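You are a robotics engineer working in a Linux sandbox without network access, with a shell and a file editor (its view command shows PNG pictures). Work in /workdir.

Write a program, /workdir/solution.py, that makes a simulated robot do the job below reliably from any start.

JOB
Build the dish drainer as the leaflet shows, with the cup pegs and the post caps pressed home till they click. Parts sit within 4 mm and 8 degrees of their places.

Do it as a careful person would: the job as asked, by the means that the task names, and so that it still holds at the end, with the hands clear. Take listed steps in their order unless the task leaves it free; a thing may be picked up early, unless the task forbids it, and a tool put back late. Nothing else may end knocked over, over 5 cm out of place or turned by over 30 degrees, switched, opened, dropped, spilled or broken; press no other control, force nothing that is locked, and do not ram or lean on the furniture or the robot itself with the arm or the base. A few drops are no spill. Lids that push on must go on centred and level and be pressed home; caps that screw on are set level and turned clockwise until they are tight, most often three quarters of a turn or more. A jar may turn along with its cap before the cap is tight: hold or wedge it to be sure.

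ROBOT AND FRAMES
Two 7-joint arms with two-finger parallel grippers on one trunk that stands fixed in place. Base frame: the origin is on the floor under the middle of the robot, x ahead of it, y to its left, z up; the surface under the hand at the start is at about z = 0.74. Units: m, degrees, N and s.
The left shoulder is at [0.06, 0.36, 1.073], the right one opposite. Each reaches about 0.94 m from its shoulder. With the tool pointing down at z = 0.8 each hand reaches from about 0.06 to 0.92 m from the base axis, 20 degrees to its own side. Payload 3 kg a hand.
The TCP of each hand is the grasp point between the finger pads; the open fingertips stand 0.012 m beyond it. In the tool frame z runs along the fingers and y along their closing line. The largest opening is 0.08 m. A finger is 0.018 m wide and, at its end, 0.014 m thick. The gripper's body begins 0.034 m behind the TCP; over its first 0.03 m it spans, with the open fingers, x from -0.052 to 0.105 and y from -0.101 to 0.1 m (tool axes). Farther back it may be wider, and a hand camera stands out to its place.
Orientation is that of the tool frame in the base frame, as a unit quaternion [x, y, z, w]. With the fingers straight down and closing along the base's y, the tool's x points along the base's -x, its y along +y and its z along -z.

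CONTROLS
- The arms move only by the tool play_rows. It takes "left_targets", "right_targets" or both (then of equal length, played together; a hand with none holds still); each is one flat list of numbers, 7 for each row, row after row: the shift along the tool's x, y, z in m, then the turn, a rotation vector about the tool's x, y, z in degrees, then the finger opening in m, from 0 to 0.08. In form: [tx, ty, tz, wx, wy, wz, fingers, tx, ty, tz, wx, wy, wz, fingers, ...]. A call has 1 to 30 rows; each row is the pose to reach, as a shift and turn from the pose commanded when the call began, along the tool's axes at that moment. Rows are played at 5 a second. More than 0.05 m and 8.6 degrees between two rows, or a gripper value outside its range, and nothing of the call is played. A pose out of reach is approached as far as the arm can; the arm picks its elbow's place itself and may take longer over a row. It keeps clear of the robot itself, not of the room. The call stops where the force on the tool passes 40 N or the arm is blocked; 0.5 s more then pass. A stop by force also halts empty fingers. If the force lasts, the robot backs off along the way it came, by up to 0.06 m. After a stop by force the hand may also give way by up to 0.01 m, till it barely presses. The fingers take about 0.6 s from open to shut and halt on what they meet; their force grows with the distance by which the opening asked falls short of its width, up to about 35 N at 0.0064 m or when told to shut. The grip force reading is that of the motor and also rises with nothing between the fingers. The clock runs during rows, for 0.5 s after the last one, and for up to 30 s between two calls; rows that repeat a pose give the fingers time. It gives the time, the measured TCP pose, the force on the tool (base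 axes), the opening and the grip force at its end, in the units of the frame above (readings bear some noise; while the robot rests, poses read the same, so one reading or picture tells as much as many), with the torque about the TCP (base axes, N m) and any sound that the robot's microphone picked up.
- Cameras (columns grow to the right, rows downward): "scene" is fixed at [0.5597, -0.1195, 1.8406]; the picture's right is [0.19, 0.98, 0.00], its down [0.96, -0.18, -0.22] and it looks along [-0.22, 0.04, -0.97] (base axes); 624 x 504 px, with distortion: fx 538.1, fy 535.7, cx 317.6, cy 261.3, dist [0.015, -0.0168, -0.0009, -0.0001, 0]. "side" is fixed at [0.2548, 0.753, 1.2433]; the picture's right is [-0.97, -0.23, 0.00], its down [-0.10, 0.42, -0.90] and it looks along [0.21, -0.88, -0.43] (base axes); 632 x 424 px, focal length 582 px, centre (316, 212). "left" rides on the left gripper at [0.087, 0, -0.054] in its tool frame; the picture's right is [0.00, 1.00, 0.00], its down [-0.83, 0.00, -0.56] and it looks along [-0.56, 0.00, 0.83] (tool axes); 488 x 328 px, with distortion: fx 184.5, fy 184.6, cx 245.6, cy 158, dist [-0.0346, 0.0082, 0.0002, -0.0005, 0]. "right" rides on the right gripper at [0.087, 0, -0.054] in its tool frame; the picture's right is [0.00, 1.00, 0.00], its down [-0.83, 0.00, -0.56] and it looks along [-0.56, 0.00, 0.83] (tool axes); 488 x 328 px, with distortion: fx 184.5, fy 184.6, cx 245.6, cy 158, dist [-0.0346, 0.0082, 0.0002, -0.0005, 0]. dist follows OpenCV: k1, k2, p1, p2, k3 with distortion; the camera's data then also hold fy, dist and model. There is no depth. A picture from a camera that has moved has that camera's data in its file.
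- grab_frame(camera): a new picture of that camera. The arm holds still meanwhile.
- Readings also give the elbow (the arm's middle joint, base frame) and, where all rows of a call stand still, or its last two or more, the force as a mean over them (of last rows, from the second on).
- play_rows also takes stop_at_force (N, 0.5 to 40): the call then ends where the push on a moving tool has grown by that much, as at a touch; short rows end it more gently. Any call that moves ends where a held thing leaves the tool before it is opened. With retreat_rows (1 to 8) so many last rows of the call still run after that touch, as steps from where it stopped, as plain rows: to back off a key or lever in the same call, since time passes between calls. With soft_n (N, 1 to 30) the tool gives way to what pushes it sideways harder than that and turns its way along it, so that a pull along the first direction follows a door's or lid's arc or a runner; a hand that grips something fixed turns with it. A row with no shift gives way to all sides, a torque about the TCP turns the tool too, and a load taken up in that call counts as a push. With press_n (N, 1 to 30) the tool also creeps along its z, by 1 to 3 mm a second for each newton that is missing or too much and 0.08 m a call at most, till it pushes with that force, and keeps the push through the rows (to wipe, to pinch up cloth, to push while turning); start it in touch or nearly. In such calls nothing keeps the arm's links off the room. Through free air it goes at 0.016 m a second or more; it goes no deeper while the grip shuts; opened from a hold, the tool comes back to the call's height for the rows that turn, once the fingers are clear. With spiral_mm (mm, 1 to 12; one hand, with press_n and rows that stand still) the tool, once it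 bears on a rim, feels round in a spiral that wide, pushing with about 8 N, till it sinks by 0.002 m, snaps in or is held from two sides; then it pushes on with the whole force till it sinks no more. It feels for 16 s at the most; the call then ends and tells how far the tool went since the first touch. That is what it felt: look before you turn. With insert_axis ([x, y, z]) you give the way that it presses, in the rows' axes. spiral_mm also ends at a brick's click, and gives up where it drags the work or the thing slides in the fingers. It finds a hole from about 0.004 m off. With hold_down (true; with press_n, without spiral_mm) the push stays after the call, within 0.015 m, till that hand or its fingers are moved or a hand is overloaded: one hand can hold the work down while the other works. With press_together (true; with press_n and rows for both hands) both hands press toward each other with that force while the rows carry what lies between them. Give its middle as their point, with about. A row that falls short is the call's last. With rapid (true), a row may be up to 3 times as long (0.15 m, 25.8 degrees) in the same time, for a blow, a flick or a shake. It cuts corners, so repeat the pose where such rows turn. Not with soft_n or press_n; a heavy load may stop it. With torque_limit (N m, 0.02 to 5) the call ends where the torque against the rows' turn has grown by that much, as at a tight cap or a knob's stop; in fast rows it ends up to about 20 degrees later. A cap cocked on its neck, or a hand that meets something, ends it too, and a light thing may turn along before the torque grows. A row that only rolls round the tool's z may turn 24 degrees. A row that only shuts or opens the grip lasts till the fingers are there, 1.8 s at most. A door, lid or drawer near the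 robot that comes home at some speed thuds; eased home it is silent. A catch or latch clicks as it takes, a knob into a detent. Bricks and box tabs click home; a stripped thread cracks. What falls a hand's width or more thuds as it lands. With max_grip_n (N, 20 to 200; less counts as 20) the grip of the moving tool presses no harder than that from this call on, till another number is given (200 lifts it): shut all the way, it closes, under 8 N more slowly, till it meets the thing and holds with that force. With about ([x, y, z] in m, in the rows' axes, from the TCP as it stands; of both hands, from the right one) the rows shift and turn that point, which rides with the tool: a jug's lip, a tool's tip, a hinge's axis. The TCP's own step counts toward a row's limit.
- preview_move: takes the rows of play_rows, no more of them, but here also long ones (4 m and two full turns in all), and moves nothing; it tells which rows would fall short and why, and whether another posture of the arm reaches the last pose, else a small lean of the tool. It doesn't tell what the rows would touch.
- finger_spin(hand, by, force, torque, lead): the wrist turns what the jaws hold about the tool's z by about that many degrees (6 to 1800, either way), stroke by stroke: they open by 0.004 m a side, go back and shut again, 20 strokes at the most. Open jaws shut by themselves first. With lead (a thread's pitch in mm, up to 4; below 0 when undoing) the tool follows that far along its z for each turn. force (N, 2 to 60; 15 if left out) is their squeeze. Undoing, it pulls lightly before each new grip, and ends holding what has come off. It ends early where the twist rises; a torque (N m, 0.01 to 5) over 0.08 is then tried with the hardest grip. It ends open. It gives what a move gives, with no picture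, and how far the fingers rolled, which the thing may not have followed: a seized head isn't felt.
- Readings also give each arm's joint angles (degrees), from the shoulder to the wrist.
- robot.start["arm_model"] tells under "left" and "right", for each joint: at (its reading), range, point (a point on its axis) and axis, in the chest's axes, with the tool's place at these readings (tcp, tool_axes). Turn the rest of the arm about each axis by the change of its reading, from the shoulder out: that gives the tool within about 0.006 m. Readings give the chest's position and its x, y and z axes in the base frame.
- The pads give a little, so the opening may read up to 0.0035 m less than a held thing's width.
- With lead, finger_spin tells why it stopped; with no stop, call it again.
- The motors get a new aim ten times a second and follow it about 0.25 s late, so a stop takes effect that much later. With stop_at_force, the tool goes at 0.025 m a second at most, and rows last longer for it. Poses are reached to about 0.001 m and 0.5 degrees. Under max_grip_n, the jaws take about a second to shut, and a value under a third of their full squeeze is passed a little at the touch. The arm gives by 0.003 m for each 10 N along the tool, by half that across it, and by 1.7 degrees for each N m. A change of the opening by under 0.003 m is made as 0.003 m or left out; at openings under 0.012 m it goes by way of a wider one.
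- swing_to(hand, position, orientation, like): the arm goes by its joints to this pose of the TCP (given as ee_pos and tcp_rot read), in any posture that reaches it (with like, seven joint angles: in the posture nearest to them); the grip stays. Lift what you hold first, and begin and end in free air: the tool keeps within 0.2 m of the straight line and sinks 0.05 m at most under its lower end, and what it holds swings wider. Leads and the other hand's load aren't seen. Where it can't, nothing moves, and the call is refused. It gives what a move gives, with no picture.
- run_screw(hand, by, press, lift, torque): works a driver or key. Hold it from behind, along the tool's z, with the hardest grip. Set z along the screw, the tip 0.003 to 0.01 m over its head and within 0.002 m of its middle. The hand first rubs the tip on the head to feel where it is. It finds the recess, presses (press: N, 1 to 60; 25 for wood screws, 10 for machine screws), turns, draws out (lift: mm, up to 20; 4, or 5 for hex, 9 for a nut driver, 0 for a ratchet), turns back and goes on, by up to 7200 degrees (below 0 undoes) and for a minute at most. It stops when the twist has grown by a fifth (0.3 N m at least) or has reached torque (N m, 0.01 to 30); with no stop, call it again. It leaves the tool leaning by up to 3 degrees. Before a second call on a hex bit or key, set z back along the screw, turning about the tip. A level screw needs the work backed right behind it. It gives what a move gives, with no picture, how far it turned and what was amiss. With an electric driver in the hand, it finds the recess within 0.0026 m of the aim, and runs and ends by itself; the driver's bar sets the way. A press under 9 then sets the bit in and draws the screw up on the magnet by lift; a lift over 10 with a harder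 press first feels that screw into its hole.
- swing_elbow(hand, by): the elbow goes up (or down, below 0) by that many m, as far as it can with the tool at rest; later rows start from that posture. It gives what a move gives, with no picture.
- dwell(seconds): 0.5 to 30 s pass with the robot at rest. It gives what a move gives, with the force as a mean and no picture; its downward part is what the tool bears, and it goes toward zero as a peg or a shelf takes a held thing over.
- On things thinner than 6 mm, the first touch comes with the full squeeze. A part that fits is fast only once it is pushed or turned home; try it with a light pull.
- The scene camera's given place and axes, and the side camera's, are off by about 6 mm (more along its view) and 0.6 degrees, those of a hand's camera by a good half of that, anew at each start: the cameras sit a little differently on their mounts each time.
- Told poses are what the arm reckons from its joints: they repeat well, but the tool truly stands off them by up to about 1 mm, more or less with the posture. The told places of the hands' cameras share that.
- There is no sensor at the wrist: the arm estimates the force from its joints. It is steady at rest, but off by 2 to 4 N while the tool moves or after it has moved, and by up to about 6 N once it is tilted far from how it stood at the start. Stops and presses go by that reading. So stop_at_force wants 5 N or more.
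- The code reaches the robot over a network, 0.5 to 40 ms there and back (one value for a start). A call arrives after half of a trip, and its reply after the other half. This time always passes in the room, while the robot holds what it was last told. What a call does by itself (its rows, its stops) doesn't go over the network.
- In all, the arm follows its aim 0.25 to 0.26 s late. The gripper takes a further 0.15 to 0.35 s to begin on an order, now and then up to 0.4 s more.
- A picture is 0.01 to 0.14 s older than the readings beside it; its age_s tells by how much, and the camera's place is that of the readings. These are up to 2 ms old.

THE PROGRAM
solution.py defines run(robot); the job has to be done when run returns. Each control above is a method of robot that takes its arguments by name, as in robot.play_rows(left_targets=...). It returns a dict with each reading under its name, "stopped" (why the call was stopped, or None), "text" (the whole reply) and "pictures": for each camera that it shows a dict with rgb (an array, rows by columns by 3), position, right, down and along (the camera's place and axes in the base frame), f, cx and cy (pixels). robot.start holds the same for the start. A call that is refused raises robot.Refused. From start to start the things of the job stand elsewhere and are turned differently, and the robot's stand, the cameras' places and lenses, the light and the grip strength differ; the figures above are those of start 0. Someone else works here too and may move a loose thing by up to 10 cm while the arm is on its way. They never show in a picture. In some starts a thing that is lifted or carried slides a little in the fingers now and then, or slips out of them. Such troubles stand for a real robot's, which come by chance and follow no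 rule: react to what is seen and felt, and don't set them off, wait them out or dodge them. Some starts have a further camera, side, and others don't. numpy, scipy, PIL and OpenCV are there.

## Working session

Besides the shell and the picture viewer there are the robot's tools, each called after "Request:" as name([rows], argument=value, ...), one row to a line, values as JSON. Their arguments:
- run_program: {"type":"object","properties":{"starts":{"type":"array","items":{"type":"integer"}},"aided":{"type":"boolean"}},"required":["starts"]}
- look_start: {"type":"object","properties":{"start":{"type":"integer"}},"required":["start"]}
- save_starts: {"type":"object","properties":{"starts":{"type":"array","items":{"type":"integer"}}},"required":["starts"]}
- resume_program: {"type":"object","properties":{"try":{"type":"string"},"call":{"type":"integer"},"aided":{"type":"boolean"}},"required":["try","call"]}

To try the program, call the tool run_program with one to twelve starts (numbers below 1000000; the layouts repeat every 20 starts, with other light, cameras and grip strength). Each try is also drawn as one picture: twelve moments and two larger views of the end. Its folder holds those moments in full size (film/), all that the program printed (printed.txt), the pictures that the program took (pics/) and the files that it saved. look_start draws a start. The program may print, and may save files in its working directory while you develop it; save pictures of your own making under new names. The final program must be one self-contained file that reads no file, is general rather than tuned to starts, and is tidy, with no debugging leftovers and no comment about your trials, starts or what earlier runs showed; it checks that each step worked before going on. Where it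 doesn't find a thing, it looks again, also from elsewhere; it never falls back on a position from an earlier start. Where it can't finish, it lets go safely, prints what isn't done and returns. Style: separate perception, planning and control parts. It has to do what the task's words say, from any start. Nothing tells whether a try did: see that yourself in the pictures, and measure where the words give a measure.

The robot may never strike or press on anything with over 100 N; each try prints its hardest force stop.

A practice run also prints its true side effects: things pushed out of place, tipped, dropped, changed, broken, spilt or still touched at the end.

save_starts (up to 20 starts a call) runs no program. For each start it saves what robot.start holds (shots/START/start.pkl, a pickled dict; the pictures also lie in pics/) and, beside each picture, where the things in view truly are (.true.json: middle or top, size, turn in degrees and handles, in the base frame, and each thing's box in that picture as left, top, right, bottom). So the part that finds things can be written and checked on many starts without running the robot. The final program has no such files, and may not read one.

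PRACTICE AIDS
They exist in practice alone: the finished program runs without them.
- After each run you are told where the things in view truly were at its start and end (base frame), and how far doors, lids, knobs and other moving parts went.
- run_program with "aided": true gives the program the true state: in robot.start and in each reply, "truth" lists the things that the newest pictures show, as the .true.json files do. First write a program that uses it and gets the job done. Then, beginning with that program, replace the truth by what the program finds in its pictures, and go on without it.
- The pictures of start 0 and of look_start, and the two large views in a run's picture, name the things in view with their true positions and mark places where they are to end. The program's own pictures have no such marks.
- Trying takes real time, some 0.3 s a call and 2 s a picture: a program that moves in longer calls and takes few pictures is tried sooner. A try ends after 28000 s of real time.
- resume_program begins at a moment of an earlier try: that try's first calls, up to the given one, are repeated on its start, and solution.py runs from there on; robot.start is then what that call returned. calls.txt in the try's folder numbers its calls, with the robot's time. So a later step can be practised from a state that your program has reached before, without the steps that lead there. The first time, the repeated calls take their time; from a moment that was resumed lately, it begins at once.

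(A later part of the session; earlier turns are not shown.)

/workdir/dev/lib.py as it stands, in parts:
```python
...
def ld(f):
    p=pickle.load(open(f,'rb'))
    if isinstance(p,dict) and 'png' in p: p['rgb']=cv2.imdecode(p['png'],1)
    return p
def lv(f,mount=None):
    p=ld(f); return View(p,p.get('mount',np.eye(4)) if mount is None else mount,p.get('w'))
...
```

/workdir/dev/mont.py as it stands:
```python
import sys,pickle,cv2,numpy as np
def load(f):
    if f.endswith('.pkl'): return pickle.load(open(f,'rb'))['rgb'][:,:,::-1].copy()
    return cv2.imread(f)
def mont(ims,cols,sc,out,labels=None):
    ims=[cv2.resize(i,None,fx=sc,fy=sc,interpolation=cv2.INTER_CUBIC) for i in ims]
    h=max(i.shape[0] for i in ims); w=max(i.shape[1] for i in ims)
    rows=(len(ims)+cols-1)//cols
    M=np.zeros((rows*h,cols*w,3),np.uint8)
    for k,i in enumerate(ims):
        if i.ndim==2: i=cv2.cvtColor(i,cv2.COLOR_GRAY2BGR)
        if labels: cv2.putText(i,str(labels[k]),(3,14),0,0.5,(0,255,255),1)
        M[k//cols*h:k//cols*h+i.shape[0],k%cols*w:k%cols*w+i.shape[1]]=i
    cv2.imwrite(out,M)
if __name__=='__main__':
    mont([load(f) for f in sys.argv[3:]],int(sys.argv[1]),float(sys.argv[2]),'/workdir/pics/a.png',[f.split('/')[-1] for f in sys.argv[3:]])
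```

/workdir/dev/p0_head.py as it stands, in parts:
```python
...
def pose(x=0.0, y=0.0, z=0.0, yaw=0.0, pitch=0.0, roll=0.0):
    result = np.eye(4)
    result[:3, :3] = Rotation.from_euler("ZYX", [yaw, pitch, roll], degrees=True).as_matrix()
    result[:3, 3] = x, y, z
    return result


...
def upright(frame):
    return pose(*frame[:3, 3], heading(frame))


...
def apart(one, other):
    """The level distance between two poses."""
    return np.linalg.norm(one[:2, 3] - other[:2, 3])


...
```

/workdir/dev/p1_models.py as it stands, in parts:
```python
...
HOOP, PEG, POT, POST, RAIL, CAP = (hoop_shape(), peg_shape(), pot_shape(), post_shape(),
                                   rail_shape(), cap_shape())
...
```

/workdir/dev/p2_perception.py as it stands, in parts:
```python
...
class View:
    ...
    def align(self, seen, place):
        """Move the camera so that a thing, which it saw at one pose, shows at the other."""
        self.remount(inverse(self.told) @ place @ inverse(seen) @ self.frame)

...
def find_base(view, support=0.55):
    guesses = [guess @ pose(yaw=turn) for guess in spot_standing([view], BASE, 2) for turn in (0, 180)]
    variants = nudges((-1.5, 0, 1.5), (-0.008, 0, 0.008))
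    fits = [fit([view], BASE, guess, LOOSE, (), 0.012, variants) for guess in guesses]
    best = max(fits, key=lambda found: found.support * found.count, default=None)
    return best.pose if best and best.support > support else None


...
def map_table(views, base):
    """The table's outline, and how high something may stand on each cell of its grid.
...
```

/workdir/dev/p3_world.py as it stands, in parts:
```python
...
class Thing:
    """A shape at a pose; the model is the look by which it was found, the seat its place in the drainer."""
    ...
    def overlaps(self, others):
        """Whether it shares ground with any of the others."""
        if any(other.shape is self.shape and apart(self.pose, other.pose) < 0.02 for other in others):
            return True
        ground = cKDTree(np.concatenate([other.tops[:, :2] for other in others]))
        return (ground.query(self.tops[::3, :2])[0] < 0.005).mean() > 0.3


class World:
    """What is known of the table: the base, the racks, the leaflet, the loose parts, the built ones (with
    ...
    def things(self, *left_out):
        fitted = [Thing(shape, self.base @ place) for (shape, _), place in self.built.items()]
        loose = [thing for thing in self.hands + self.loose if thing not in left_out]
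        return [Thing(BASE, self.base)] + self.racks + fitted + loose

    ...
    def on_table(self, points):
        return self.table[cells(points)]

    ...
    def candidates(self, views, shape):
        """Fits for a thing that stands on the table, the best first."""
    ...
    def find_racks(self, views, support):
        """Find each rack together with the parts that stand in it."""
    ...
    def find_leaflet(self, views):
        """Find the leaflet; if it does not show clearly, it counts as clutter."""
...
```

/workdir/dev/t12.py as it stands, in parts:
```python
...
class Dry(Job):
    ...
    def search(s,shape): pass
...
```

Request:
run_program(starts=[100,101,102,103,104,105,106,107,108,109,110,111], aided=true)

```text
start 100: the program ran to its end; ended at 68 s after 34 calls; force stops 0; side effects: none; picture: runs/031_start100/film.png
truly, at the start (base frame, m): drainer base middle [0.497, -0.105, 0.755], turned -91.0 degrees; plate hoop middle [0.516, -0.351, 0.791], turned -90.0 degrees; corner post middle [0.536, 0.269, 0.809], turned -90.0 degrees; plate hoop middle [0.516, -0.397, 0.791], turned -90.0 degrees; corner post middle [0.536, 0.223, 0.809], turned -90.0 degrees; plate hoop middle [0.516, -0.443, 0.791], turned -90.0 degrees; corner post middle [0.536, 0.177, 0.809], turned -90.0 degrees; plate hoop middle [0.516, -0.489, 0.791], turned -90.0 degrees; corner post middle [0.536, 0.131, 0.809], turned -90.0 degrees; cutlery pot middle [0.367, -0.387, 0.79], turned -129.0 degrees; side rail middle [0.293, -0.209, 0.747], turned -87.0 degrees; cutlery pot middle [0.418, -0.504, 0.79], turned 91.0 degrees; side rail middle [0.338, -0.111, 0.747], turned -91.0 degrees; cup peg middle [0.466, 0.269, 0.792], turned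 -90.0 degrees; post cap middle [0.371, 0.18, 0.749], turned -102.0 degrees; cup peg middle [0.466, 0.223, 0.792], turned -90.0 degrees
truly, at the end (base frame, m): drainer base middle [0.497, -0.105, 0.755], turned -91.0 degrees; plate hoop middle [0.516, -0.351, 0.791], turned -90.0 degrees; corner post middle [0.536, 0.269, 0.809], turned -90.0 degrees; plate hoop middle [0.516, -0.397, 0.791], turned -90.0 degrees; corner post middle [0.536, 0.223, 0.809], turned -90.0 degrees; plate hoop middle [0.516, -0.443, 0.791], turned -90.0 degrees; corner post middle [0.536, 0.177, 0.809], turned -90.0 degrees; plate hoop middle [0.516, -0.489, 0.791], turned -90.0 degrees; corner post middle [0.536, 0.131, 0.809], turned -90.0 degrees; cutlery pot middle [0.367, -0.387, 0.79], turned -129.0 degrees; side rail middle [0.293, -0.209, 0.747], turned -87.0 degrees; cutlery pot middle [0.418, -0.504, 0.79], turned 91.0 degrees; side rail middle [0.338, -0.111, 0.747], turned -91.0 degrees; cup peg middle [0.466, 0.269, 0.792], turned -90.0 degrees; post cap middle [0.371, 0.18, 0.749], turned -102.0 degrees; cup peg middle [0.466, 0.223, 0.792], turned -90.0 degrees

start 101: the program ran to its end; ended at 68 s after 34 calls; force stops 0; side effects: none; picture: runs/031_start101/film.png
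truly, at the start (base frame, m): drainer base middle [0.498, -0.256, 0.755], turned -96.0 degrees; plate hoop middle [0.516, -0.501, 0.791], turned -90.0 degrees; corner post middle [0.536, 0.119, 0.809], turned -90.0 degrees; plate hoop middle [0.516, -0.547, 0.791], turned -90.0 degrees; corner post middle [0.536, 0.073, 0.809], turned -90.0 degrees; plate hoop middle [0.516, -0.593, 0.791], turned -90.0 degrees; corner post middle [0.536, 0.027, 0.809], turned -90.0 degrees; plate hoop middle [0.516, -0.639, 0.791], turned -90.0 degrees; corner post middle [0.536, -0.019, 0.809], turned -90.0 degrees; cutlery pot middle [0.402, -0.552, 0.79], turned -57.0 degrees; side rail middle [0.301, -0.244, 0.747], turned -85.0 degrees; cutlery pot middle [0.314, -0.611, 0.79], turned 3.0 degrees; side rail middle [0.353, -0.26, 0.747], turned -90.0 degrees; cup peg middle [0.466, 0.119, 0.792], turned -90.0 degrees; post cap middle [0.357, 0.069, 0.749], turned 150.0 degrees; cup peg middle [0.466, 0.073, 0.792], turned -90.0 degrees
truly, at the end (base frame, m): drainer base middle [0.498, -0.256, 0.755], turned -96.0 degrees; plate hoop middle [0.516, -0.501, 0.791], turned -90.0 degrees; corner post middle [0.536, 0.119, 0.809], turned -90.0 degrees; plate hoop middle [0.516, -0.547, 0.791], turned -90.0 degrees; corner post middle [0.536, 0.073, 0.809], turned -90.0 degrees; plate hoop middle [0.516, -0.593, 0.791], turned -90.0 degrees; corner post middle [0.536, 0.027, 0.809], turned -90.0 degrees; plate hoop middle [0.516, -0.639, 0.791], turned -90.0 degrees; corner post middle [0.536, -0.019, 0.809], turned -90.0 degrees; cutlery pot middle [0.402, -0.552, 0.79], turned -57.0 degrees; side rail middle [0.301, -0.244, 0.747], turned -85.0 degrees; cutlery pot middle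 [0.314, -0.611, 0.79], turned 3.0 degrees; side rail middle [0.353, -0.26, 0.747], turned -90.0 degrees; cup peg middle [0.466, 0.119, 0.792], turned -90.0 degrees; post cap middle [0.357, 0.069, 0.749], turned 150.0 degrees; cup peg middle [0.466, 0.073, 0.792], turned -90.0 degrees

start 102: the program ran to its end; ended at 67 s after 34 calls; force stops 0; side effects: none; picture: runs/031_start102/film.png
truly, at the start (base frame, m): drainer base middle [0.5, -0.155, 0.755], turned -85.0 degrees; plate hoop middle [0.516, -0.401, 0.791], turned -90.0 degrees; corner post middle [0.536, 0.219, 0.809], turned -90.0 degrees; plate hoop middle [0.516, -0.447, 0.791], turned -90.0 degrees; corner post middle [0.536, 0.173, 0.809], turned -90.0 degrees; plate hoop middle [0.516, -0.493, 0.791], turned -90.0 degrees; corner post middle [0.536, 0.127, 0.809], turned -90.0 degrees; plate hoop middle [0.516, -0.539, 0.791], turned -90.0 degrees; corner post middle [0.536, 0.081, 0.809], turned -90.0 degrees; cutlery pot middle [0.379, -0.404, 0.79], turned 0.0 degrees; side rail middle [0.29, -0.201, 0.747], turned -95.0 degrees; cutlery pot middle [0.648, -0.465, 0.79], turned 160.0 degrees; side rail middle [0.355, -0.139, 0.747], turned -89.0 degrees; cup peg middle [0.466, 0.219, 0.792], turned -90.0 degrees; post cap middle [0.369, 0.093, 0.749], turned -127.0 degrees; cup peg middle [0.466, 0.173, 0.792], turned -90.0 degrees
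truly, at the end (base frame, m): drainer base middle [0.5, -0.155, 0.755], turned -85.0 degrees; plate hoop middle [0.516, -0.401, 0.791], turned -90.0 degrees; corner post middle [0.536, 0.219, 0.809], turned -90.0 degrees; plate hoop middle [0.516, -0.447, 0.791], turned -90.0 degrees; corner post middle [0.536, 0.173, 0.809], turned -90.0 degrees; plate hoop middle [0.516, -0.493, 0.791], turned -90.0 degrees; corner post middle [0.536, 0.127, 0.809], turned -90.0 degrees; plate hoop middle [0.516, -0.539, 0.791], turned -90.0 degrees; corner post middle [0.536, 0.081, 0.809], turned -90.0 degrees; cutlery pot middle [0.379, -0.404, 0.79], turned 0.0 degrees; side rail middle [0.29, -0.201, 0.747], turned -95.0 degrees; cutlery pot middle [0.648, -0.465, 0.79], turned 160.0 degrees; side rail middle [0.355, -0.139, 0.747], turned -89.0 degrees; cup peg middle [0.466, 0.219, 0.792], turned -90.0 degrees; post cap middle [0.369, 0.093, 0.749], turned -127.0 degrees; cup peg middle [0.466, 0.173, 0.792], turned -90.0 degrees

start 103: the program ran to its end; ended at 69 s after 35 calls; force stops 0; side effects: none; picture: runs/031_start103/film.png
truly, at the start (base frame, m): drainer base middle [0.535, -0.078, 0.755], turned -92.0 degrees; plate hoop middle [0.566, -0.301, 0.791], turned -90.0 degrees; corner post middle [0.586, 0.319, 0.809], turned -90.0 degrees; plate hoop middle [0.566, -0.347, 0.791], turned -90.0 degrees; corner post middle [0.586, 0.273, 0.809], turned -90.0 degrees; plate hoop middle [0.566, -0.393, 0.791], turned -90.0 degrees; corner post middle [0.586, 0.227, 0.809], turned -90.0 degrees; plate hoop middle [0.566, -0.439, 0.791], turned -90.0 degrees; corner post middle [0.586, 0.181, 0.809], turned -90.0 degrees; cutlery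 pot middle [0.418, -0.371, 0.79], turned -70.0 degrees; side rail middle [0.331, -0.141, 0.747], turned -89.0 degrees; cutlery pot middle [0.408, -0.451, 0.79], turned -4.0 degrees; side rail middle [0.39, -0.053, 0.747], turned -94.0 degrees; cup peg middle [0.516, 0.319, 0.792], turned -90.0 degrees; post cap middle [0.441, 0.169, 0.749], turned 51.0 degrees; cup peg middle [0.516, 0.273, 0.792], turned -90.0 degrees
truly, at the end (base frame, m): drainer base middle [0.535, -0.078, 0.755], turned -92.0 degrees; plate hoop middle [0.566, -0.301, 0.791], turned -90.0 degrees; corner post middle [0.586, 0.319, 0.809], turned -90.0 degrees; plate hoop middle [0.566, -0.347, 0.791], turned -90.0 degrees; corner post middle [0.586, 0.273, 0.809], turned -90.0 degrees; plate hoop middle [0.566, -0.393, 0.791], turned -90.0 degrees; corner post middle [0.586, 0.227, 0.809], turned -90.0 degrees; plate hoop middle [0.566, -0.439, 0.791], turned -90.0 degrees; corner post middle [0.586, 0.181, 0.809], turned -90.0 degrees; cutlery pot middle [0.418, -0.371, 0.79], turned -70.0 degrees; side rail middle [0.331, -0.141, 0.747], turned -89.0 degrees; cutlery pot middle [0.408, -0.451, 0.79], turned -4.0 degrees; side rail middle [0.39, -0.053, 0.747], turned -94.0 degrees; cup peg middle [0.516, 0.319, 0.792], turned -90.0 degrees; post cap middle [0.441, 0.169, 0.749], turned 51.0 degrees; cup peg middle [0.516, 0.273, 0.792], turned -90.0 degrees

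start 104: the program ran to its end; ended at 67 s after 34 calls; force stops 0; side effects: none; picture: runs/031_start104/film.png
truly, at the start (base frame, m): drainer base middle [0.514, -0.183, 0.755], turned -91.0 degrees; plate hoop middle [0.516, -0.401, 0.791], turned -90.0 degrees; corner post middle [0.536, 0.219, 0.809], turned -90.0 degrees; plate hoop middle [0.516, -0.447, 0.791], turned -90.0 degrees; corner post middle [0.536, 0.173, 0.809], turned -90.0 degrees; plate hoop middle [0.516, -0.493, 0.791], turned -90.0 degrees; corner post middle [0.536, 0.127, 0.809], turned -90.0 degrees; plate hoop middle [0.516, -0.539, 0.791], turned -90.0 degrees; corner post middle [0.536, 0.081, 0.809], turned -90.0 degrees; cutlery pot middle [0.354, -0.404, 0.79], turned 86.0 degrees; side rail middle [0.295, -0.224, 0.747], turned -91.0 degrees; cutlery pot middle [0.32, -0.498, 0.79], turned 68.0 degrees; side rail middle [0.341, -0.115, 0.747], turned -89.0 degrees; cup peg middle [0.466, 0.219, 0.792], turned -90.0 degrees; post cap middle [0.408, 0.106, 0.749], turned -18.0 degrees; cup peg middle [0.466, 0.173, 0.792], turned -90.0 degrees
truly, at the end (base frame, m): drainer base middle [0.514, -0.183, 0.755], turned -91.0 degrees; plate hoop middle [0.516, -0.401, 0.791], turned -90.0 degrees; corner post middle [0.536, 0.219, 0.809], turned -90.0 degrees; plate hoop middle [0.516, -0.447, 0.791], turned -90.0 degrees; corner post middle [0.536, 0.173, 0.809], turned -90.0 degrees; plate hoop middle [0.516, -0.493, 0.791], turned -90.0 degrees; corner post middle [0.536, 0.127, 0.809], turned -90.0 degrees; plate hoop middle [0.516, -0.539, 0.791], turned -90.0 degrees; corner post middle [0.536, 0.081, 0.809], turned -90.0 degrees; cutlery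 pot middle [0.354, -0.404, 0.79], turned 86.0 degrees; side rail middle [0.295, -0.224, 0.747], turned -91.0 degrees; cutlery pot middle [0.32, -0.498, 0.79], turned 68.0 degrees; side rail middle [0.341, -0.115, 0.747], turned -89.0 degrees; cup peg middle [0.466, 0.219, 0.792], turned -90.0 degrees; post cap middle [0.408, 0.106, 0.749], turned -18.0 degrees; cup peg middle [0.466, 0.173, 0.792], turned -90.0 degrees

start 105: the program ran to its end; ended at 68 s after 34 calls; force stops 0; side effects: none; picture: runs/031_start105/film.png
truly, at the start (base frame, m): drainer base middle [0.495, -0.157, 0.755], turned -89.0 degrees; plate hoop middle [0.516, -0.401, 0.791], turned -90.0 degrees; corner post middle [0.536, 0.219, 0.809], turned -90.0 degrees; plate hoop middle [0.516, -0.447, 0.791], turned -90.0 degrees; corner post middle [0.536, 0.173, 0.809], turned -90.0 degrees; plate hoop middle [0.516, -0.493, 0.791], turned -90.0 degrees; corner post middle [0.536, 0.127, 0.809], turned -90.0 degrees; plate hoop middle [0.516, -0.539, 0.791], turned -90.0 degrees; corner post middle [0.536, 0.081, 0.809], turned -90.0 degrees; cutlery pot middle [0.301, -0.445, 0.79], turned 20.0 degrees; side rail middle [0.299, -0.054, 0.747], turned -86.0 degrees; cutlery pot middle [0.315, -0.531, 0.79], turned 174.0 degrees; side rail middle [0.358, -0.129, 0.747], turned -88.0 degrees; cup peg middle [0.466, 0.219, 0.792], turned -90.0 degrees; post cap middle [0.392, 0.255, 0.749], turned 79.0 degrees; cup peg middle [0.466, 0.173, 0.792], turned -90.0 degrees
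truly, at the end (base frame, m): drainer base middle [0.495, -0.157, 0.755], turned -89.0 degrees; plate hoop middle [0.516, -0.401, 0.791], turned -90.0 degrees; corner post middle [0.536, 0.219, 0.809], turned -90.0 degrees; plate hoop middle [0.516, -0.447, 0.791], turned -90.0 degrees; corner post middle [0.536, 0.173, 0.809], turned -90.0 degrees; plate hoop middle [0.516, -0.493, 0.791], turned -90.0 degrees; corner post middle [0.536, 0.127, 0.809], turned -90.0 degrees; plate hoop middle [0.516, -0.539, 0.791], turned -90.0 degrees; corner post middle [0.536, 0.081, 0.809], turned -90.0 degrees; cutlery pot middle [0.301, -0.445, 0.79], turned 20.0 degrees; side rail middle [0.299, -0.054, 0.747], turned -86.0 degrees; cutlery pot middle [0.315, -0.531, 0.79], turned 174.0 degrees; side rail middle [0.358, -0.129, 0.747], turned -88.0 degrees; cup peg middle [0.466, 0.219, 0.792], turned -90.0 degrees; post cap middle [0.392, 0.255, 0.749], turned 79.0 degrees; cup peg middle [0.466, 0.173, 0.792], turned -90.0 degrees

start 106: the program ran to its end; ended at 68 s after 34 calls; force stops 0; side effects: none; picture: runs/031_start106/film.png
truly, at the start (base frame, m): drainer base middle [0.487, -0.127, 0.755], turned -92.0 degrees; plate hoop middle [0.516, -0.351, 0.791], turned -90.0 degrees; corner post middle [0.536, 0.269, 0.809], turned -90.0 degrees; plate hoop middle [0.516, -0.397, 0.791], turned -90.0 degrees; corner post middle [0.536, 0.223, 0.809], turned -90.0 degrees; plate hoop middle [0.516, -0.443, 0.791], turned -90.0 degrees; corner post middle [0.536, 0.177, 0.809], turned -90.0 degrees; plate hoop middle [0.516, -0.489, 0.791], turned -90.0 degrees; corner post middle [0.536, 0.131, 0.809], turned -90.0 degrees;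 cutlery pot middle [0.309, -0.422, 0.79], turned 168.0 degrees; side rail middle [0.285, -0.133, 0.747], turned -86.0 degrees; cutlery pot middle [0.353, -0.523, 0.79], turned -119.0 degrees; side rail middle [0.347, -0.086, 0.747], turned -88.0 degrees; cup peg middle [0.466, 0.269, 0.792], turned -90.0 degrees; post cap middle [0.362, 0.304, 0.749], turned 38.0 degrees; cup peg middle [0.466, 0.223, 0.792], turned -90.0 degrees
truly, at the end (base frame, m): drainer base middle [0.487, -0.127, 0.755], turned -92.0 degrees; plate hoop middle [0.516, -0.351, 0.791], turned -90.0 degrees; corner post middle [0.536, 0.269, 0.809], turned -90.0 degrees; plate hoop middle [0.516, -0.397, 0.791], turned -90.0 degrees; corner post middle [0.536, 0.223, 0.809], turned -90.0 degrees; plate hoop middle [0.516, -0.443, 0.791], turned -90.0 degrees; corner post middle [0.536, 0.177, 0.809], turned -90.0 degrees; plate hoop middle [0.516, -0.489, 0.791], turned -90.0 degrees; corner post middle [0.536, 0.131, 0.809], turned -90.0 degrees; cutlery pot middle [0.309, -0.422, 0.79], turned 168.0 degrees; side rail middle [0.285, -0.133, 0.747], turned -86.0 degrees; cutlery pot middle [0.353, -0.523, 0.79], turned -119.0 degrees; side rail middle [0.347, -0.086, 0.747], turned -88.0 degrees; cup peg middle [0.466, 0.269, 0.792], turned -90.0 degrees; post cap middle [0.362, 0.304, 0.749], turned 38.0 degrees; cup peg middle [0.466, 0.223, 0.792], turned -90.0 degrees

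start 107: the program ran to its end; ended at 67 s after 34 calls; force stops 0; side effects: none; picture: runs/031_start107/film.png
truly, at the start (base frame, m): drainer base middle [0.497, -0.097, 0.755], turned -85.0 degrees; plate hoop middle [0.516, -0.351, 0.791], turned -90.0 degrees; corner post middle [0.536, 0.269, 0.809], turned -90.0 degrees; plate hoop middle [0.516, -0.397, 0.791], turned -90.0 degrees; corner post middle [0.536, 0.223, 0.809], turned -90.0 degrees; plate hoop middle [0.516, -0.443, 0.791], turned -90.0 degrees; corner post middle [0.536, 0.177, 0.809], turned -90.0 degrees; plate hoop middle [0.516, -0.489, 0.791], turned -90.0 degrees; corner post middle [0.536, 0.131, 0.809], turned -90.0 degrees; cutlery pot middle [0.403, -0.408, 0.79], turned -88.0 degrees; side rail middle [0.311, -0.085, 0.747], turned -92.0 degrees; cutlery pot middle [0.355, -0.49, 0.79], turned 128.0 degrees; side rail middle [0.353, -0.11, 0.747], turned -90.0 degrees; cup peg middle [0.466, 0.269, 0.792], turned -90.0 degrees; post cap middle [0.362, 0.132, 0.749], turned -160.0 degrees; cup peg middle [0.466, 0.223, 0.792], turned -90.0 degrees
truly, at the end (base frame, m): drainer base middle [0.497, -0.097, 0.755], turned -85.0 degrees; plate hoop middle [0.516, -0.351, 0.791], turned -90.0 degrees; corner post middle [0.536, 0.269, 0.809], turned -90.0 degrees; plate hoop middle [0.516, -0.397, 0.791], turned -90.0 degrees; corner post middle [0.536, 0.223, 0.809], turned -90.0 degrees; plate hoop middle [0.516, -0.443, 0.791], turned -90.0 degrees; corner post middle [0.536, 0.177, 0.809], turned -90.0 degrees; plate hoop middle [0.516, -0.489, 0.791], turned -90.0 degrees; corner post middle [0.536, 0.131, 0.809], turned -90.0 degrees;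 cutlery pot middle [0.403, -0.408, 0.79], turned -88.0 degrees; side rail middle [0.311, -0.085, 0.747], turned -92.0 degrees; cutlery pot middle [0.355, -0.49, 0.79], turned 128.0 degrees; side rail middle [0.353, -0.11, 0.747], turned -90.0 degrees; cup peg middle [0.466, 0.269, 0.792], turned -90.0 degrees; post cap middle [0.362, 0.132, 0.749], turned -160.0 degrees; cup peg middle [0.466, 0.223, 0.792], turned -90.0 degrees

start 108: the program ran to its end; ended at 104 s after 45 calls; force stops 0; side effects: none; picture: runs/031_start108/film.png
truly, at the start (base frame, m): drainer base middle [0.598, -0.052, 0.755], turned -95.0 degrees; plate hoop middle [0.616, -0.301, 0.791], turned -90.0 degrees; corner post middle [0.636, 0.319, 0.809], turned -90.0 degrees; plate hoop middle [0.616, -0.347, 0.791], turned -90.0 degrees; corner post middle [0.636, 0.273, 0.809], turned -90.0 degrees; plate hoop middle [0.616, -0.393, 0.791], turned -90.0 degrees; corner post middle [0.636, 0.227, 0.809], turned -90.0 degrees; plate hoop middle [0.616, -0.439, 0.791], turned -90.0 degrees; corner post middle [0.636, 0.181, 0.809], turned -90.0 degrees; cutlery pot middle [0.459, -0.339, 0.79], turned 56.0 degrees; side rail middle [0.381, -0.108, 0.747], turned -92.0 degrees; cutlery pot middle [0.387, -0.466, 0.79], turned 61.0 degrees; side rail middle [0.432, -0.002, 0.747], turned -92.0 degrees; cup peg middle [0.566, 0.319, 0.792], turned -90.0 degrees; post cap middle [0.735, 0.219, 0.749], turned 127.0 degrees; cup peg middle [0.566, 0.273, 0.792], turned -90.0 degrees
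truly, at the end (base frame, m): drainer base middle [0.598, -0.052, 0.755], turned -95.0 degrees; plate hoop middle [0.616, -0.301, 0.791], turned -90.0 degrees; corner post middle [0.636, 0.319, 0.809], turned -90.0 degrees; plate hoop middle [0.616, -0.347, 0.791], turned -90.0 degrees; corner post middle [0.636, 0.273, 0.809], turned -90.0 degrees; plate hoop middle [0.616, -0.393, 0.791], turned -90.0 degrees; corner post middle [0.636, 0.227, 0.809], turned -90.0 degrees; plate hoop middle [0.616, -0.439, 0.791], turned -90.0 degrees; corner post middle [0.636, 0.181, 0.809], turned -90.0 degrees; cutlery pot middle [0.459, -0.339, 0.79], turned 56.0 degrees; side rail middle [0.381, -0.108, 0.747], turned -92.0 degrees; cutlery pot middle [0.387, -0.466, 0.79], turned 61.0 degrees; side rail middle [0.432, -0.002, 0.747], turned -92.0 degrees; cup peg middle [0.566, 0.319, 0.792], turned -90.0 degrees; post cap middle [0.735, 0.219, 0.749], turned 127.0 degrees; cup peg middle [0.566, 0.273, 0.792], turned -90.0 degrees

start 109: the program ran to its end; ended at 68 s after 34 calls; force stops 0; side effects: none; picture: runs/031_start109/film.png
truly, at the start (base frame, m): drainer base middle [0.527, -0.247, 0.755], turned -92.0 degrees; plate hoop middle [0.566, -0.451, 0.791], turned -90.0 degrees; corner post middle [0.586, 0.169, 0.809], turned -90.0 degrees; plate hoop middle [0.566, -0.497, 0.791], turned -90.0 degrees; corner post middle [0.586, 0.123, 0.809], turned -90.0 degrees; plate hoop middle [0.566, -0.543, 0.791], turned -90.0 degrees; corner post middle [0.586, 0.077, 0.809], turned -90.0 degrees; plate hoop middle [0.566, -0.589, 0.791], turned -90.0 degrees; corner post middle [0.586, 0.031, 0.809], turned -90.0 degrees;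 cutlery pot middle [0.456, -0.523, 0.79], turned 112.0 degrees; side rail middle [0.339, -0.159, 0.747], turned -94.0 degrees; cutlery pot middle [0.35, -0.485, 0.79], turned -176.0 degrees; side rail middle [0.392, -0.24, 0.747], turned 88.0 degrees; cup peg middle [0.516, 0.169, 0.792], turned -90.0 degrees; post cap middle [0.411, 0.166, 0.749], turned 157.0 degrees; cup peg middle [0.516, 0.123, 0.792], turned -90.0 degrees
truly, at the end (base frame, m): drainer base middle [0.527, -0.247, 0.755], turned -92.0 degrees; plate hoop middle [0.566, -0.451, 0.791], turned -90.0 degrees; corner post middle [0.586, 0.169, 0.809], turned -90.0 degrees; plate hoop middle [0.566, -0.497, 0.791], turned -90.0 degrees; corner post middle [0.586, 0.123, 0.809], turned -90.0 degrees; plate hoop middle [0.566, -0.543, 0.791], turned -90.0 degrees; corner post middle [0.586, 0.077, 0.809], turned -90.0 degrees; plate hoop middle [0.566, -0.589, 0.791], turned -90.0 degrees; corner post middle [0.586, 0.031, 0.809], turned -90.0 degrees; cutlery pot middle [0.456, -0.523, 0.79], turned 112.0 degrees; side rail middle [0.339, -0.159, 0.747], turned -94.0 degrees; cutlery pot middle [0.35, -0.485, 0.79], turned -176.0 degrees; side rail middle [0.392, -0.24, 0.747], turned 88.0 degrees; cup peg middle [0.516, 0.169, 0.792], turned -90.0 degrees; post cap middle [0.411, 0.166, 0.749], turned 157.0 degrees; cup peg middle [0.516, 0.123, 0.792], turned -90.0 degrees

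start 110: the program ran to its end; ended at 70 s after 34 calls; force stops 0; side effects: none; picture: runs/031_start110/film.png
truly, at the start (base frame, m): drainer base middle [0.551, -0.16, 0.755], turned -86.0 degrees; plate hoop middle [0.566, -0.401, 0.791], turned -90.0 degrees; corner post middle [0.586, 0.219, 0.809], turned -90.0 degrees; plate hoop middle [0.566, -0.447, 0.791], turned -90.0 degrees; corner post middle [0.586, 0.173, 0.809], turned -90.0 degrees; plate hoop middle [0.566, -0.493, 0.791], turned -90.0 degrees; corner post middle [0.586, 0.127, 0.809], turned -90.0 degrees; plate hoop middle [0.566, -0.539, 0.791], turned -90.0 degrees; corner post middle [0.586, 0.081, 0.809], turned -90.0 degrees; cutlery pot middle [0.393, -0.445, 0.79], turned -44.0 degrees; side rail middle [0.365, -0.169, 0.747], turned -90.0 degrees; cutlery pot middle [0.363, -0.568, 0.79], turned 151.0 degrees; side rail middle [0.403, -0.16, 0.747], turned -90.0 degrees; cup peg middle [0.516, 0.219, 0.792], turned -90.0 degrees; post cap middle [0.317, -0.097, 0.749], turned 142.0 degrees; cup peg middle [0.516, 0.173, 0.792], turned -90.0 degrees
truly, at the end (base frame, m): drainer base middle [0.551, -0.16, 0.755], turned -86.0 degrees; plate hoop middle [0.566, -0.401, 0.791], turned -90.0 degrees; corner post middle [0.586, 0.219, 0.809], turned -90.0 degrees; plate hoop middle [0.566, -0.447, 0.791], turned -90.0 degrees; corner post middle [0.586, 0.173, 0.809], turned -90.0 degrees; plate hoop middle [0.566, -0.493, 0.791], turned -90.0 degrees; corner post middle [0.586, 0.127, 0.809], turned -90.0 degrees; plate hoop middle [0.566, -0.539, 0.791], turned -90.0 degrees; corner post middle [0.586, 0.081, 0.809], turned -90.0 degrees; cutlery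 pot middle [0.393, -0.445, 0.79], turned -44.0 degrees; side rail middle [0.365, -0.169, 0.747], turned -90.0 degrees; cutlery pot middle [0.363, -0.568, 0.79], turned 151.0 degrees; side rail middle [0.403, -0.16, 0.747], turned -90.0 degrees; cup peg middle [0.516, 0.219, 0.792], turned -90.0 degrees; post cap middle [0.317, -0.097, 0.749], turned 142.0 degrees; cup peg middle [0.516, 0.173, 0.792], turned -90.0 degrees

start 111: the program ran to its end; ended at 68 s after 34 calls; force stops 0; side effects: none; picture: runs/031_start111/film.png
truly, at the start (base frame, m): drainer base middle [0.537, -0.199, 0.755], turned -89.0 degrees; plate hoop middle [0.566, -0.451, 0.791], turned -90.0 degrees; corner post middle [0.586, 0.169, 0.809], turned -90.0 degrees; plate hoop middle [0.566, -0.497, 0.791], turned -90.0 degrees; corner post middle [0.586, 0.123, 0.809], turned -90.0 degrees; plate hoop middle [0.566, -0.543, 0.791], turned -90.0 degrees; corner post middle [0.586, 0.077, 0.809], turned -90.0 degrees; plate hoop middle [0.566, -0.589, 0.791], turned -90.0 degrees; corner post middle [0.586, 0.031, 0.809], turned -90.0 degrees; cutlery pot middle [0.426, -0.462, 0.79], turned 171.0 degrees; side rail middle [0.354, -0.197, 0.747], turned -91.0 degrees; cutlery pot middle [0.354, -0.598, 0.79], turned 170.0 degrees; side rail middle [0.399, -0.228, 0.747], turned -89.0 degrees; cup peg middle [0.516, 0.169, 0.792], turned -90.0 degrees; post cap middle [0.42, 0.028, 0.749], turned -106.0 degrees; cup peg middle [0.516, 0.123, 0.792], turned -90.0 degrees
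truly, at the end (base frame, m): drainer base middle [0.537, -0.199, 0.755], turned -89.0 degrees; plate hoop middle [0.566, -0.451, 0.791], turned -90.0 degrees; corner post middle [0.586, 0.169, 0.809], turned -90.0 degrees; plate hoop middle [0.566, -0.497, 0.791], turned -90.0 degrees; corner post middle [0.586, 0.123, 0.809], turned -90.0 degrees; plate hoop middle [0.566, -0.543, 0.791], turned -90.0 degrees; corner post middle [0.586, 0.077, 0.809], turned -90.0 degrees; plate hoop middle [0.566, -0.589, 0.791], turned -90.0 degrees; corner post middle [0.586, 0.031, 0.809], turned -90.0 degrees; cutlery pot middle [0.426, -0.462, 0.79], turned 171.0 degrees; side rail middle [0.354, -0.197, 0.747], turned -91.0 degrees; cutlery pot middle [0.354, -0.598, 0.79], turned 170.0 degrees; side rail middle [0.399, -0.228, 0.747], turned -89.0 degrees; cup peg middle [0.516, 0.169, 0.792], turned -90.0 degrees; post cap middle [0.42, 0.028, 0.749], turned -106.0 degrees; cup peg middle [0.516, 0.123, 0.792], turned -90.0 degrees
```

```bash
cd /workdir/dev; cat > t38.py <<'E'
from lib import *
import re,collections
note=lambda *a:None
import lib; lib.note=note
def load(d):
    L=[l for l in open(d+'/log.txt') if 'calibrated' in l]
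    if len(L)<2 or L[0][:3]!='006' or L[1][:3]!='013': return None
    b=[[float(x) for x in re.search(r'\((.*)\)',l)[1].split()] for l in L[:2]]; b=[pose(*x) for x in b]
    vs=[lv(f'{d}/v{i:03d}.pkl',ld(f'{d}/v{8 if i<9 else 15:03d}.pkl')['mount']) for i in range(2,16)]
    for v in vs[:7]: v.align(b[0],b[1])
    sc=lv(f'{d}/v001.pkl'); seen=find_base(sc)
    if seen is not None and apart(seen,b[1])<.03: sc.align(upright(seen),b[1]); vs.append(sc)
    return b[1],vs
def truths():
    T=collections.defaultdict(lambda:collections.defaultdict(list))
    for f in glob.glob('/workdir/runs/0[23]*/world.pkl'):
        k=int(f.split('start')[1].split('/')[0])%20
        for n,p in ld(f)['loose']: T[k][n].append(p[:2,3])
    R={}
    for k in T:
        for n,c in (('post cap',4),('side rail',2),('cutlery pot',2)):
            P=np.array(T[k][n]); out=[]
            for _ in range(c):
                if not len(P): break
                D=np.linalg.norm(P[:,None]-P,axis=2)<.01; i=D.sum(1).argmax(); out.append(P[D[i]].mean(0)); P=P[~D[i]]
            R[k,n]=np.array(out)
    return R
if __name__=='__main__':
    R=truths()
    for d in sorted(x for a in sys.argv[1:] for x in glob.glob('/workdir/runs/'+a)):
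        r=load(d)
        if r is None: print(d,'skip'); continue
        base,vs=r; k=int(d.split('start')[1])%20; w=World(base); w.table,_=map_table(vs,base); w.find_leaflet(vs); w.find_racks(vs,.6)
        s='%s sc%d lf%d racks%d'%(d[14:],len(vs)-14,len(w.leaflet)>0,len(w.racks))
        for sh in (POT,RAIL,CAP):
            fs=[f for f in w.candidates(vs,sh) if w.on_table(f.pose[None,:3,3])[0]]; T=R[k,sh.name]
            good=[max([f.support for f in fs if np.linalg.norm(f.pose[:2,3]-t)<.008],default=0) for t in T]
            w.loose+=[Thing(sh,f.pose) for t in T for f in [f for f in fs if np.linalg.norm(f.pose[:2,3]-t)<.008][:1]]
            bad=max([f for f in fs if not Thing(sh,f.pose).overlaps(w.things())],key=lambda f:f.support,default=None)
            s+=' | %s %.2f/%.2f'%(sh.name[-3:],min(good),bad.support if bad else 0)+(' '+str(np.round(bad.pose[:2,3],2)) if bad and bad.support>min(.6,min(good)) else '')
        print(s,flush=True)
E
export OMP_NUM_THREADS=1 OPENBLAS_NUM_THREADS=1; (timeout 570 python3 t38.py '030*' '029*' '026*' > /tmp/a.txt 2>&1 &  timeout 570 python3 t38.py '031*' '025*' '023*' > /tmp/b.txt 2>&1; wait); cat /tmp/a.txt /tmp/b.txt
```

```text
026_start14 sc1 lf1 racks2 | pot 0.43/0.38 | ail 0.94/0.53 | cap 0.78/0.64 [0.41 0.35]
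026_start16 sc1 lf1 racks2 | pot 0.86/0.36 | ail 0.91/0.58 | cap 0.93/0.64 [ 0.7  -0.63]
026_start2 sc1 lf1 racks2 | pot 0.89/0.33 | ail 1.00/0.50 | cap 0.89/0.63 [0.56 0.51]
026_start7 sc1 lf1 racks2 | pot 0.85/0.36 | ail 0.98/0.51 | cap 0.80/0.56
029_start0 sc1 lf1 racks2 | pot 0.88/0.54 | ail 0.79/0.41 | cap 0.93/0.59
029_start12 sc1 lf1 racks2 | pot 0.83/0.33 | ail 0.75/0.46 | cap 0.93/0.59
029_start17 sc1 lf1 racks2 | pot 0.89/0.00 | ail 0.89/0.49 | cap 0.99/0.64 [0.5  0.45]
029_start18 sc1 lf1 racks2 | pot 0.89/0.00 | ail 0.77/0.50 | cap 0.99/0.69 [0.6  0.55]
029_start4 sc1 lf1 racks2 | pot 0.88/0.00 | ail 0.96/0.48 | cap 0.97/0.68 [0.5  0.38]
029_start9 sc1 lf1 racks2 | pot 0.90/0.26 | ail 0.78/0.49 | cap 0.85/0.62 [0.55 0.4 ]
030_start20 sc1 lf1 racks2 | pot 0.90/0.27 | ail 0.87/0.50 | cap 0.88/0.62 [0.5  0.44]
030_start21 sc1 lf1 racks2 | pot 0.88/0.34 | ail 0.72/0.53 | cap 0.84/0.52
030_start22 sc1 lf1 racks2 | pot 0.90/0.27 | ail 0.78/0.52 | cap 0.98/0.54
030_start23 sc1 lf1 racks2 | pot 0.91/0.00 | ail 0.98/0.44 | cap 0.99/0.55
030_start24 sc0 lf1 racks2 | pot 0.85/0.33 | ail 0.89/0.55 | cap 0.94/0.68 [0.5  0.45]
030_start25 sc1 lf0 racks2 | pot 0.86/0.00 | ail 0.99/0.52 | cap 0.83/0.59
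030_start26 sc1 lf1 racks2 | pot 0.58/0.33 | ail 0.75/0.54 | cap 0.78/0.59
030_start27 sc1 lf1 racks2 | pot 0.88/0.00 | ail 0.98/0.50 | cap 0.98/0.63 [0.57 0.47]
030_start28 sc1 lf1 racks2 | pot 0.88/0.00 | ail 0.79/0.49 | cap 0.87/0.63 [0.5  0.42]
030_start29 sc1 lf1 racks2 | pot 0.82/0.00 | ail 0.94/0.46 | cap 0.96/0.65 [0.61 0.34]
030_start30 sc1 lf1 racks2 | pot 0.78/0.30 | ail 0.73/0.58 | cap 0.96/0.62 [0.55 0.38]
030_start31 sc1 lf1 racks2 | pot 0.75/0.38 | ail 0.79/0.50 | cap 0.92/0.73 [ 0.33 -0.63]
023_start13 sc1 lf1 racks2 | pot 0.86/0.31 | ail 0.87/0.56 | cap 0.75/0.57
023_start15 sc1 lf1 racks2 | pot 0.84/0.25 | ail 0.99/0.52 | cap 0.89/0.59
023_start17 sc1 lf1 racks2 | pot 0.88/0.00 | ail 0.93/0.57 | cap 0.86/0.65 [0.5  0.45]
023_start18 sc1 lf1 racks2 | pot 0.90/0.00 | ail 0.79/0.55 | cap 0.95/0.59
023_start19 sc1 lf1 racks2 | pot 0.90/0.40 | ail 0.86/0.61 [0.75 0.2 ] | cap 0.86/0.54
023_start8 sc1 lf1 racks2 | pot 0.77/0.25 | ail 0.89/0.55 | cap 0.84/0.55
023_start9 sc1 lf1 racks2 | pot 0.88/0.25 | ail 0.77/0.48 | cap 0.86/0.70 [0.36 0.32]
025_start1 sc1 lf1 racks2 | pot 0.75/0.38 | ail 0.92/0.44 | cap 0.92/0.59
025_start11 sc1 lf1 racks2 | pot 0.88/0.36 | ail 0.85/0.51 | cap 0.88/0.61 [0.62 0.49]
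025_start14 sc1 lf1 racks2 | pot 0.40/0.37 | ail 0.94/0.51 | cap 0.84/0.67 [0.57 0.52]
025_start16 sc1 lf1 racks2 | pot 0.87/0.34 | ail 0.90/0.53 | cap 0.90/0.65 [0.5  0.46]
025_start5 sc1 lf1 racks2 | pot 0.87/0.39 | ail 0.78/0.53 | cap 0.90/0.64 [0.5  0.45]
025_start9 sc1 lf1 racks2 | pot 0.88/0.32 | ail 0.78/0.50 | cap 0.81/0.62 [0.55 0.4 ]
031_start100 sc1 lf1 racks2 | pot 0.85/0.35 | ail 0.93/0.51 | cap 0.99/0.61 [0.92 0.33]
031_start101 sc1 lf1 racks2 | pot 0.73/0.32 | ail 0.96/0.53 | cap 0.89/0.59
031_start102 sc1 lf1 racks2 | pot 0.89/0.52 | ail 0.92/0.48 | cap 0.76/0.59
031_start103 sc1 lf1 racks2 | pot 0.84/0.35 | ail 1.00/0.50 | cap 0.74/0.61 [0.55 0.48]
031_start104 sc1 lf1 racks2 | pot 0.80/0.20 | ail 0.83/0.50 | cap 0.96/0.71 [0.5  0.46]
031_start105 sc1 lf1 racks2 | pot 0.81/0.41 | ail 0.96/0.57 | cap 0.95/0.63 [0.5  0.39]
031_start106 sc1 lf1 racks2 | pot 0.79/0.00 | ail 0.90/0.46 | cap 0.93/0.60 [0.5  0.43]
031_start107 sc1 lf1 racks2 | pot 0.86/0.00 | ail 0.91/0.49 | cap 1.00/0.61 [0.5 0.5]
031_start108 sc1 lf1 racks2 | pot 0.86/0.25 | ail 0.97/0.48 | cap 0.57/0.55
031_start109 sc1 lf1 racks2 | pot 0.84/0.30 | ail 0.84/0.47 | cap 0.96/0.55
031_start110 sc1 lf0 racks2 | pot 0.88/0.00 | ail 0.78/0.53 | cap 0.90/0.60 [0.52 0.39]
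031_start111 sc1 lf1 racks2 | pot 0.87/0.39 | ail 0.94/0.47 | cap 0.93/0.68 [0.52 0.34]
```

```bash
cd /workdir; ls; ls dev; wc -l dev/p*.py; ls runs | tail -30
```

```text
dev
pics
runs
shots
solution.py
start0
truth.py
ba0.py
brief.py
build.py
cal.pkl
e.sh
e1.py
e2.py
e3.py
e4.py
ev.py
exp.py
explib.py
f0.pkl
f1.pkl
f10.pkl
f11.pkl
f14.pkl
f15.pkl
f16.pkl
f17.pkl
f18.pkl
f19.pkl
f4.pkl
f5.pkl
f6.pkl
f7.pkl
f8.pkl
f9.pkl
lib.py
log.txt
mont.py
o1.txt
o2.txt
old
old2
old3
old4
old5
old6
old7
old8
ov0.py
p0_head.py
p1_models.py
p2_perception.py
p3_world.py
p4_plan.py
p5_control.py
p6_job.py
p7_debug.py
s0.pkl
s1.pkl
s10.pkl
s11.pkl
s12.pkl
s13.pkl
s14.pkl
s15.pkl
s16.pkl
s17.pkl
s18.pkl
s19.pkl
s2.pkl
s20.pkl
s21.pkl
s22.pkl
s23.pkl
s24.pkl
s25.pkl
s26.pkl
s27.pkl
s28.pkl
s29.pkl
s3.pkl
s30.pkl
s4.pkl
s5.pkl
s6.pkl
s7.pkl
s8.pkl
s9.pkl
sub.py
sv.py
t1.py
t10.py
t11.py
t12.py
t13.py
t14.py
t15.py
t16.py
t16b.py
t17.py
t18.py
t19.py
t2.py
t20.py
t21.py
t22.py
t23.py
t24.py
t25.py
t26.py
t27.py
t28.py
t29.py
t3.py
t30.py
t31.py
t32.py
t33.py
t34.py
t35.py
t36.py
t37.py
t38.py
t4.py
t5.py
t6.py
t7.py
t8.py
t9.py
vis0.py
w0.pkl
w1.pkl
w2.pkl
w3.pkl
w4.pkl
w5.pkl
w6.pkl
w7.pkl
w8.pkl
w9.pkl
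x0.npy
x1.py
xp.py
    96 dev/p0_head.py
   349 dev/p1_models.py
   404 dev/p2_perception.py
   289 dev/p3_world.py
   589 dev/p4_plan.py
   161 dev/p5_control.py
   580 dev/p6_job.py
    47 dev/p7_debug.py
  2515 total
029_start0
029_start12
029_start17
029_start18
029_start4
029_start9
030_start20
030_start21
030_start22
030_start23
030_start24
030_start25
030_start26
030_start27
030_start28
030_start29
030_start30
030_start31
031_start100
031_start101
031_start102
031_start103
031_start104
031_start105
031_start106
031_start107
031_start108
031_start109
031_start110
031_start111
```

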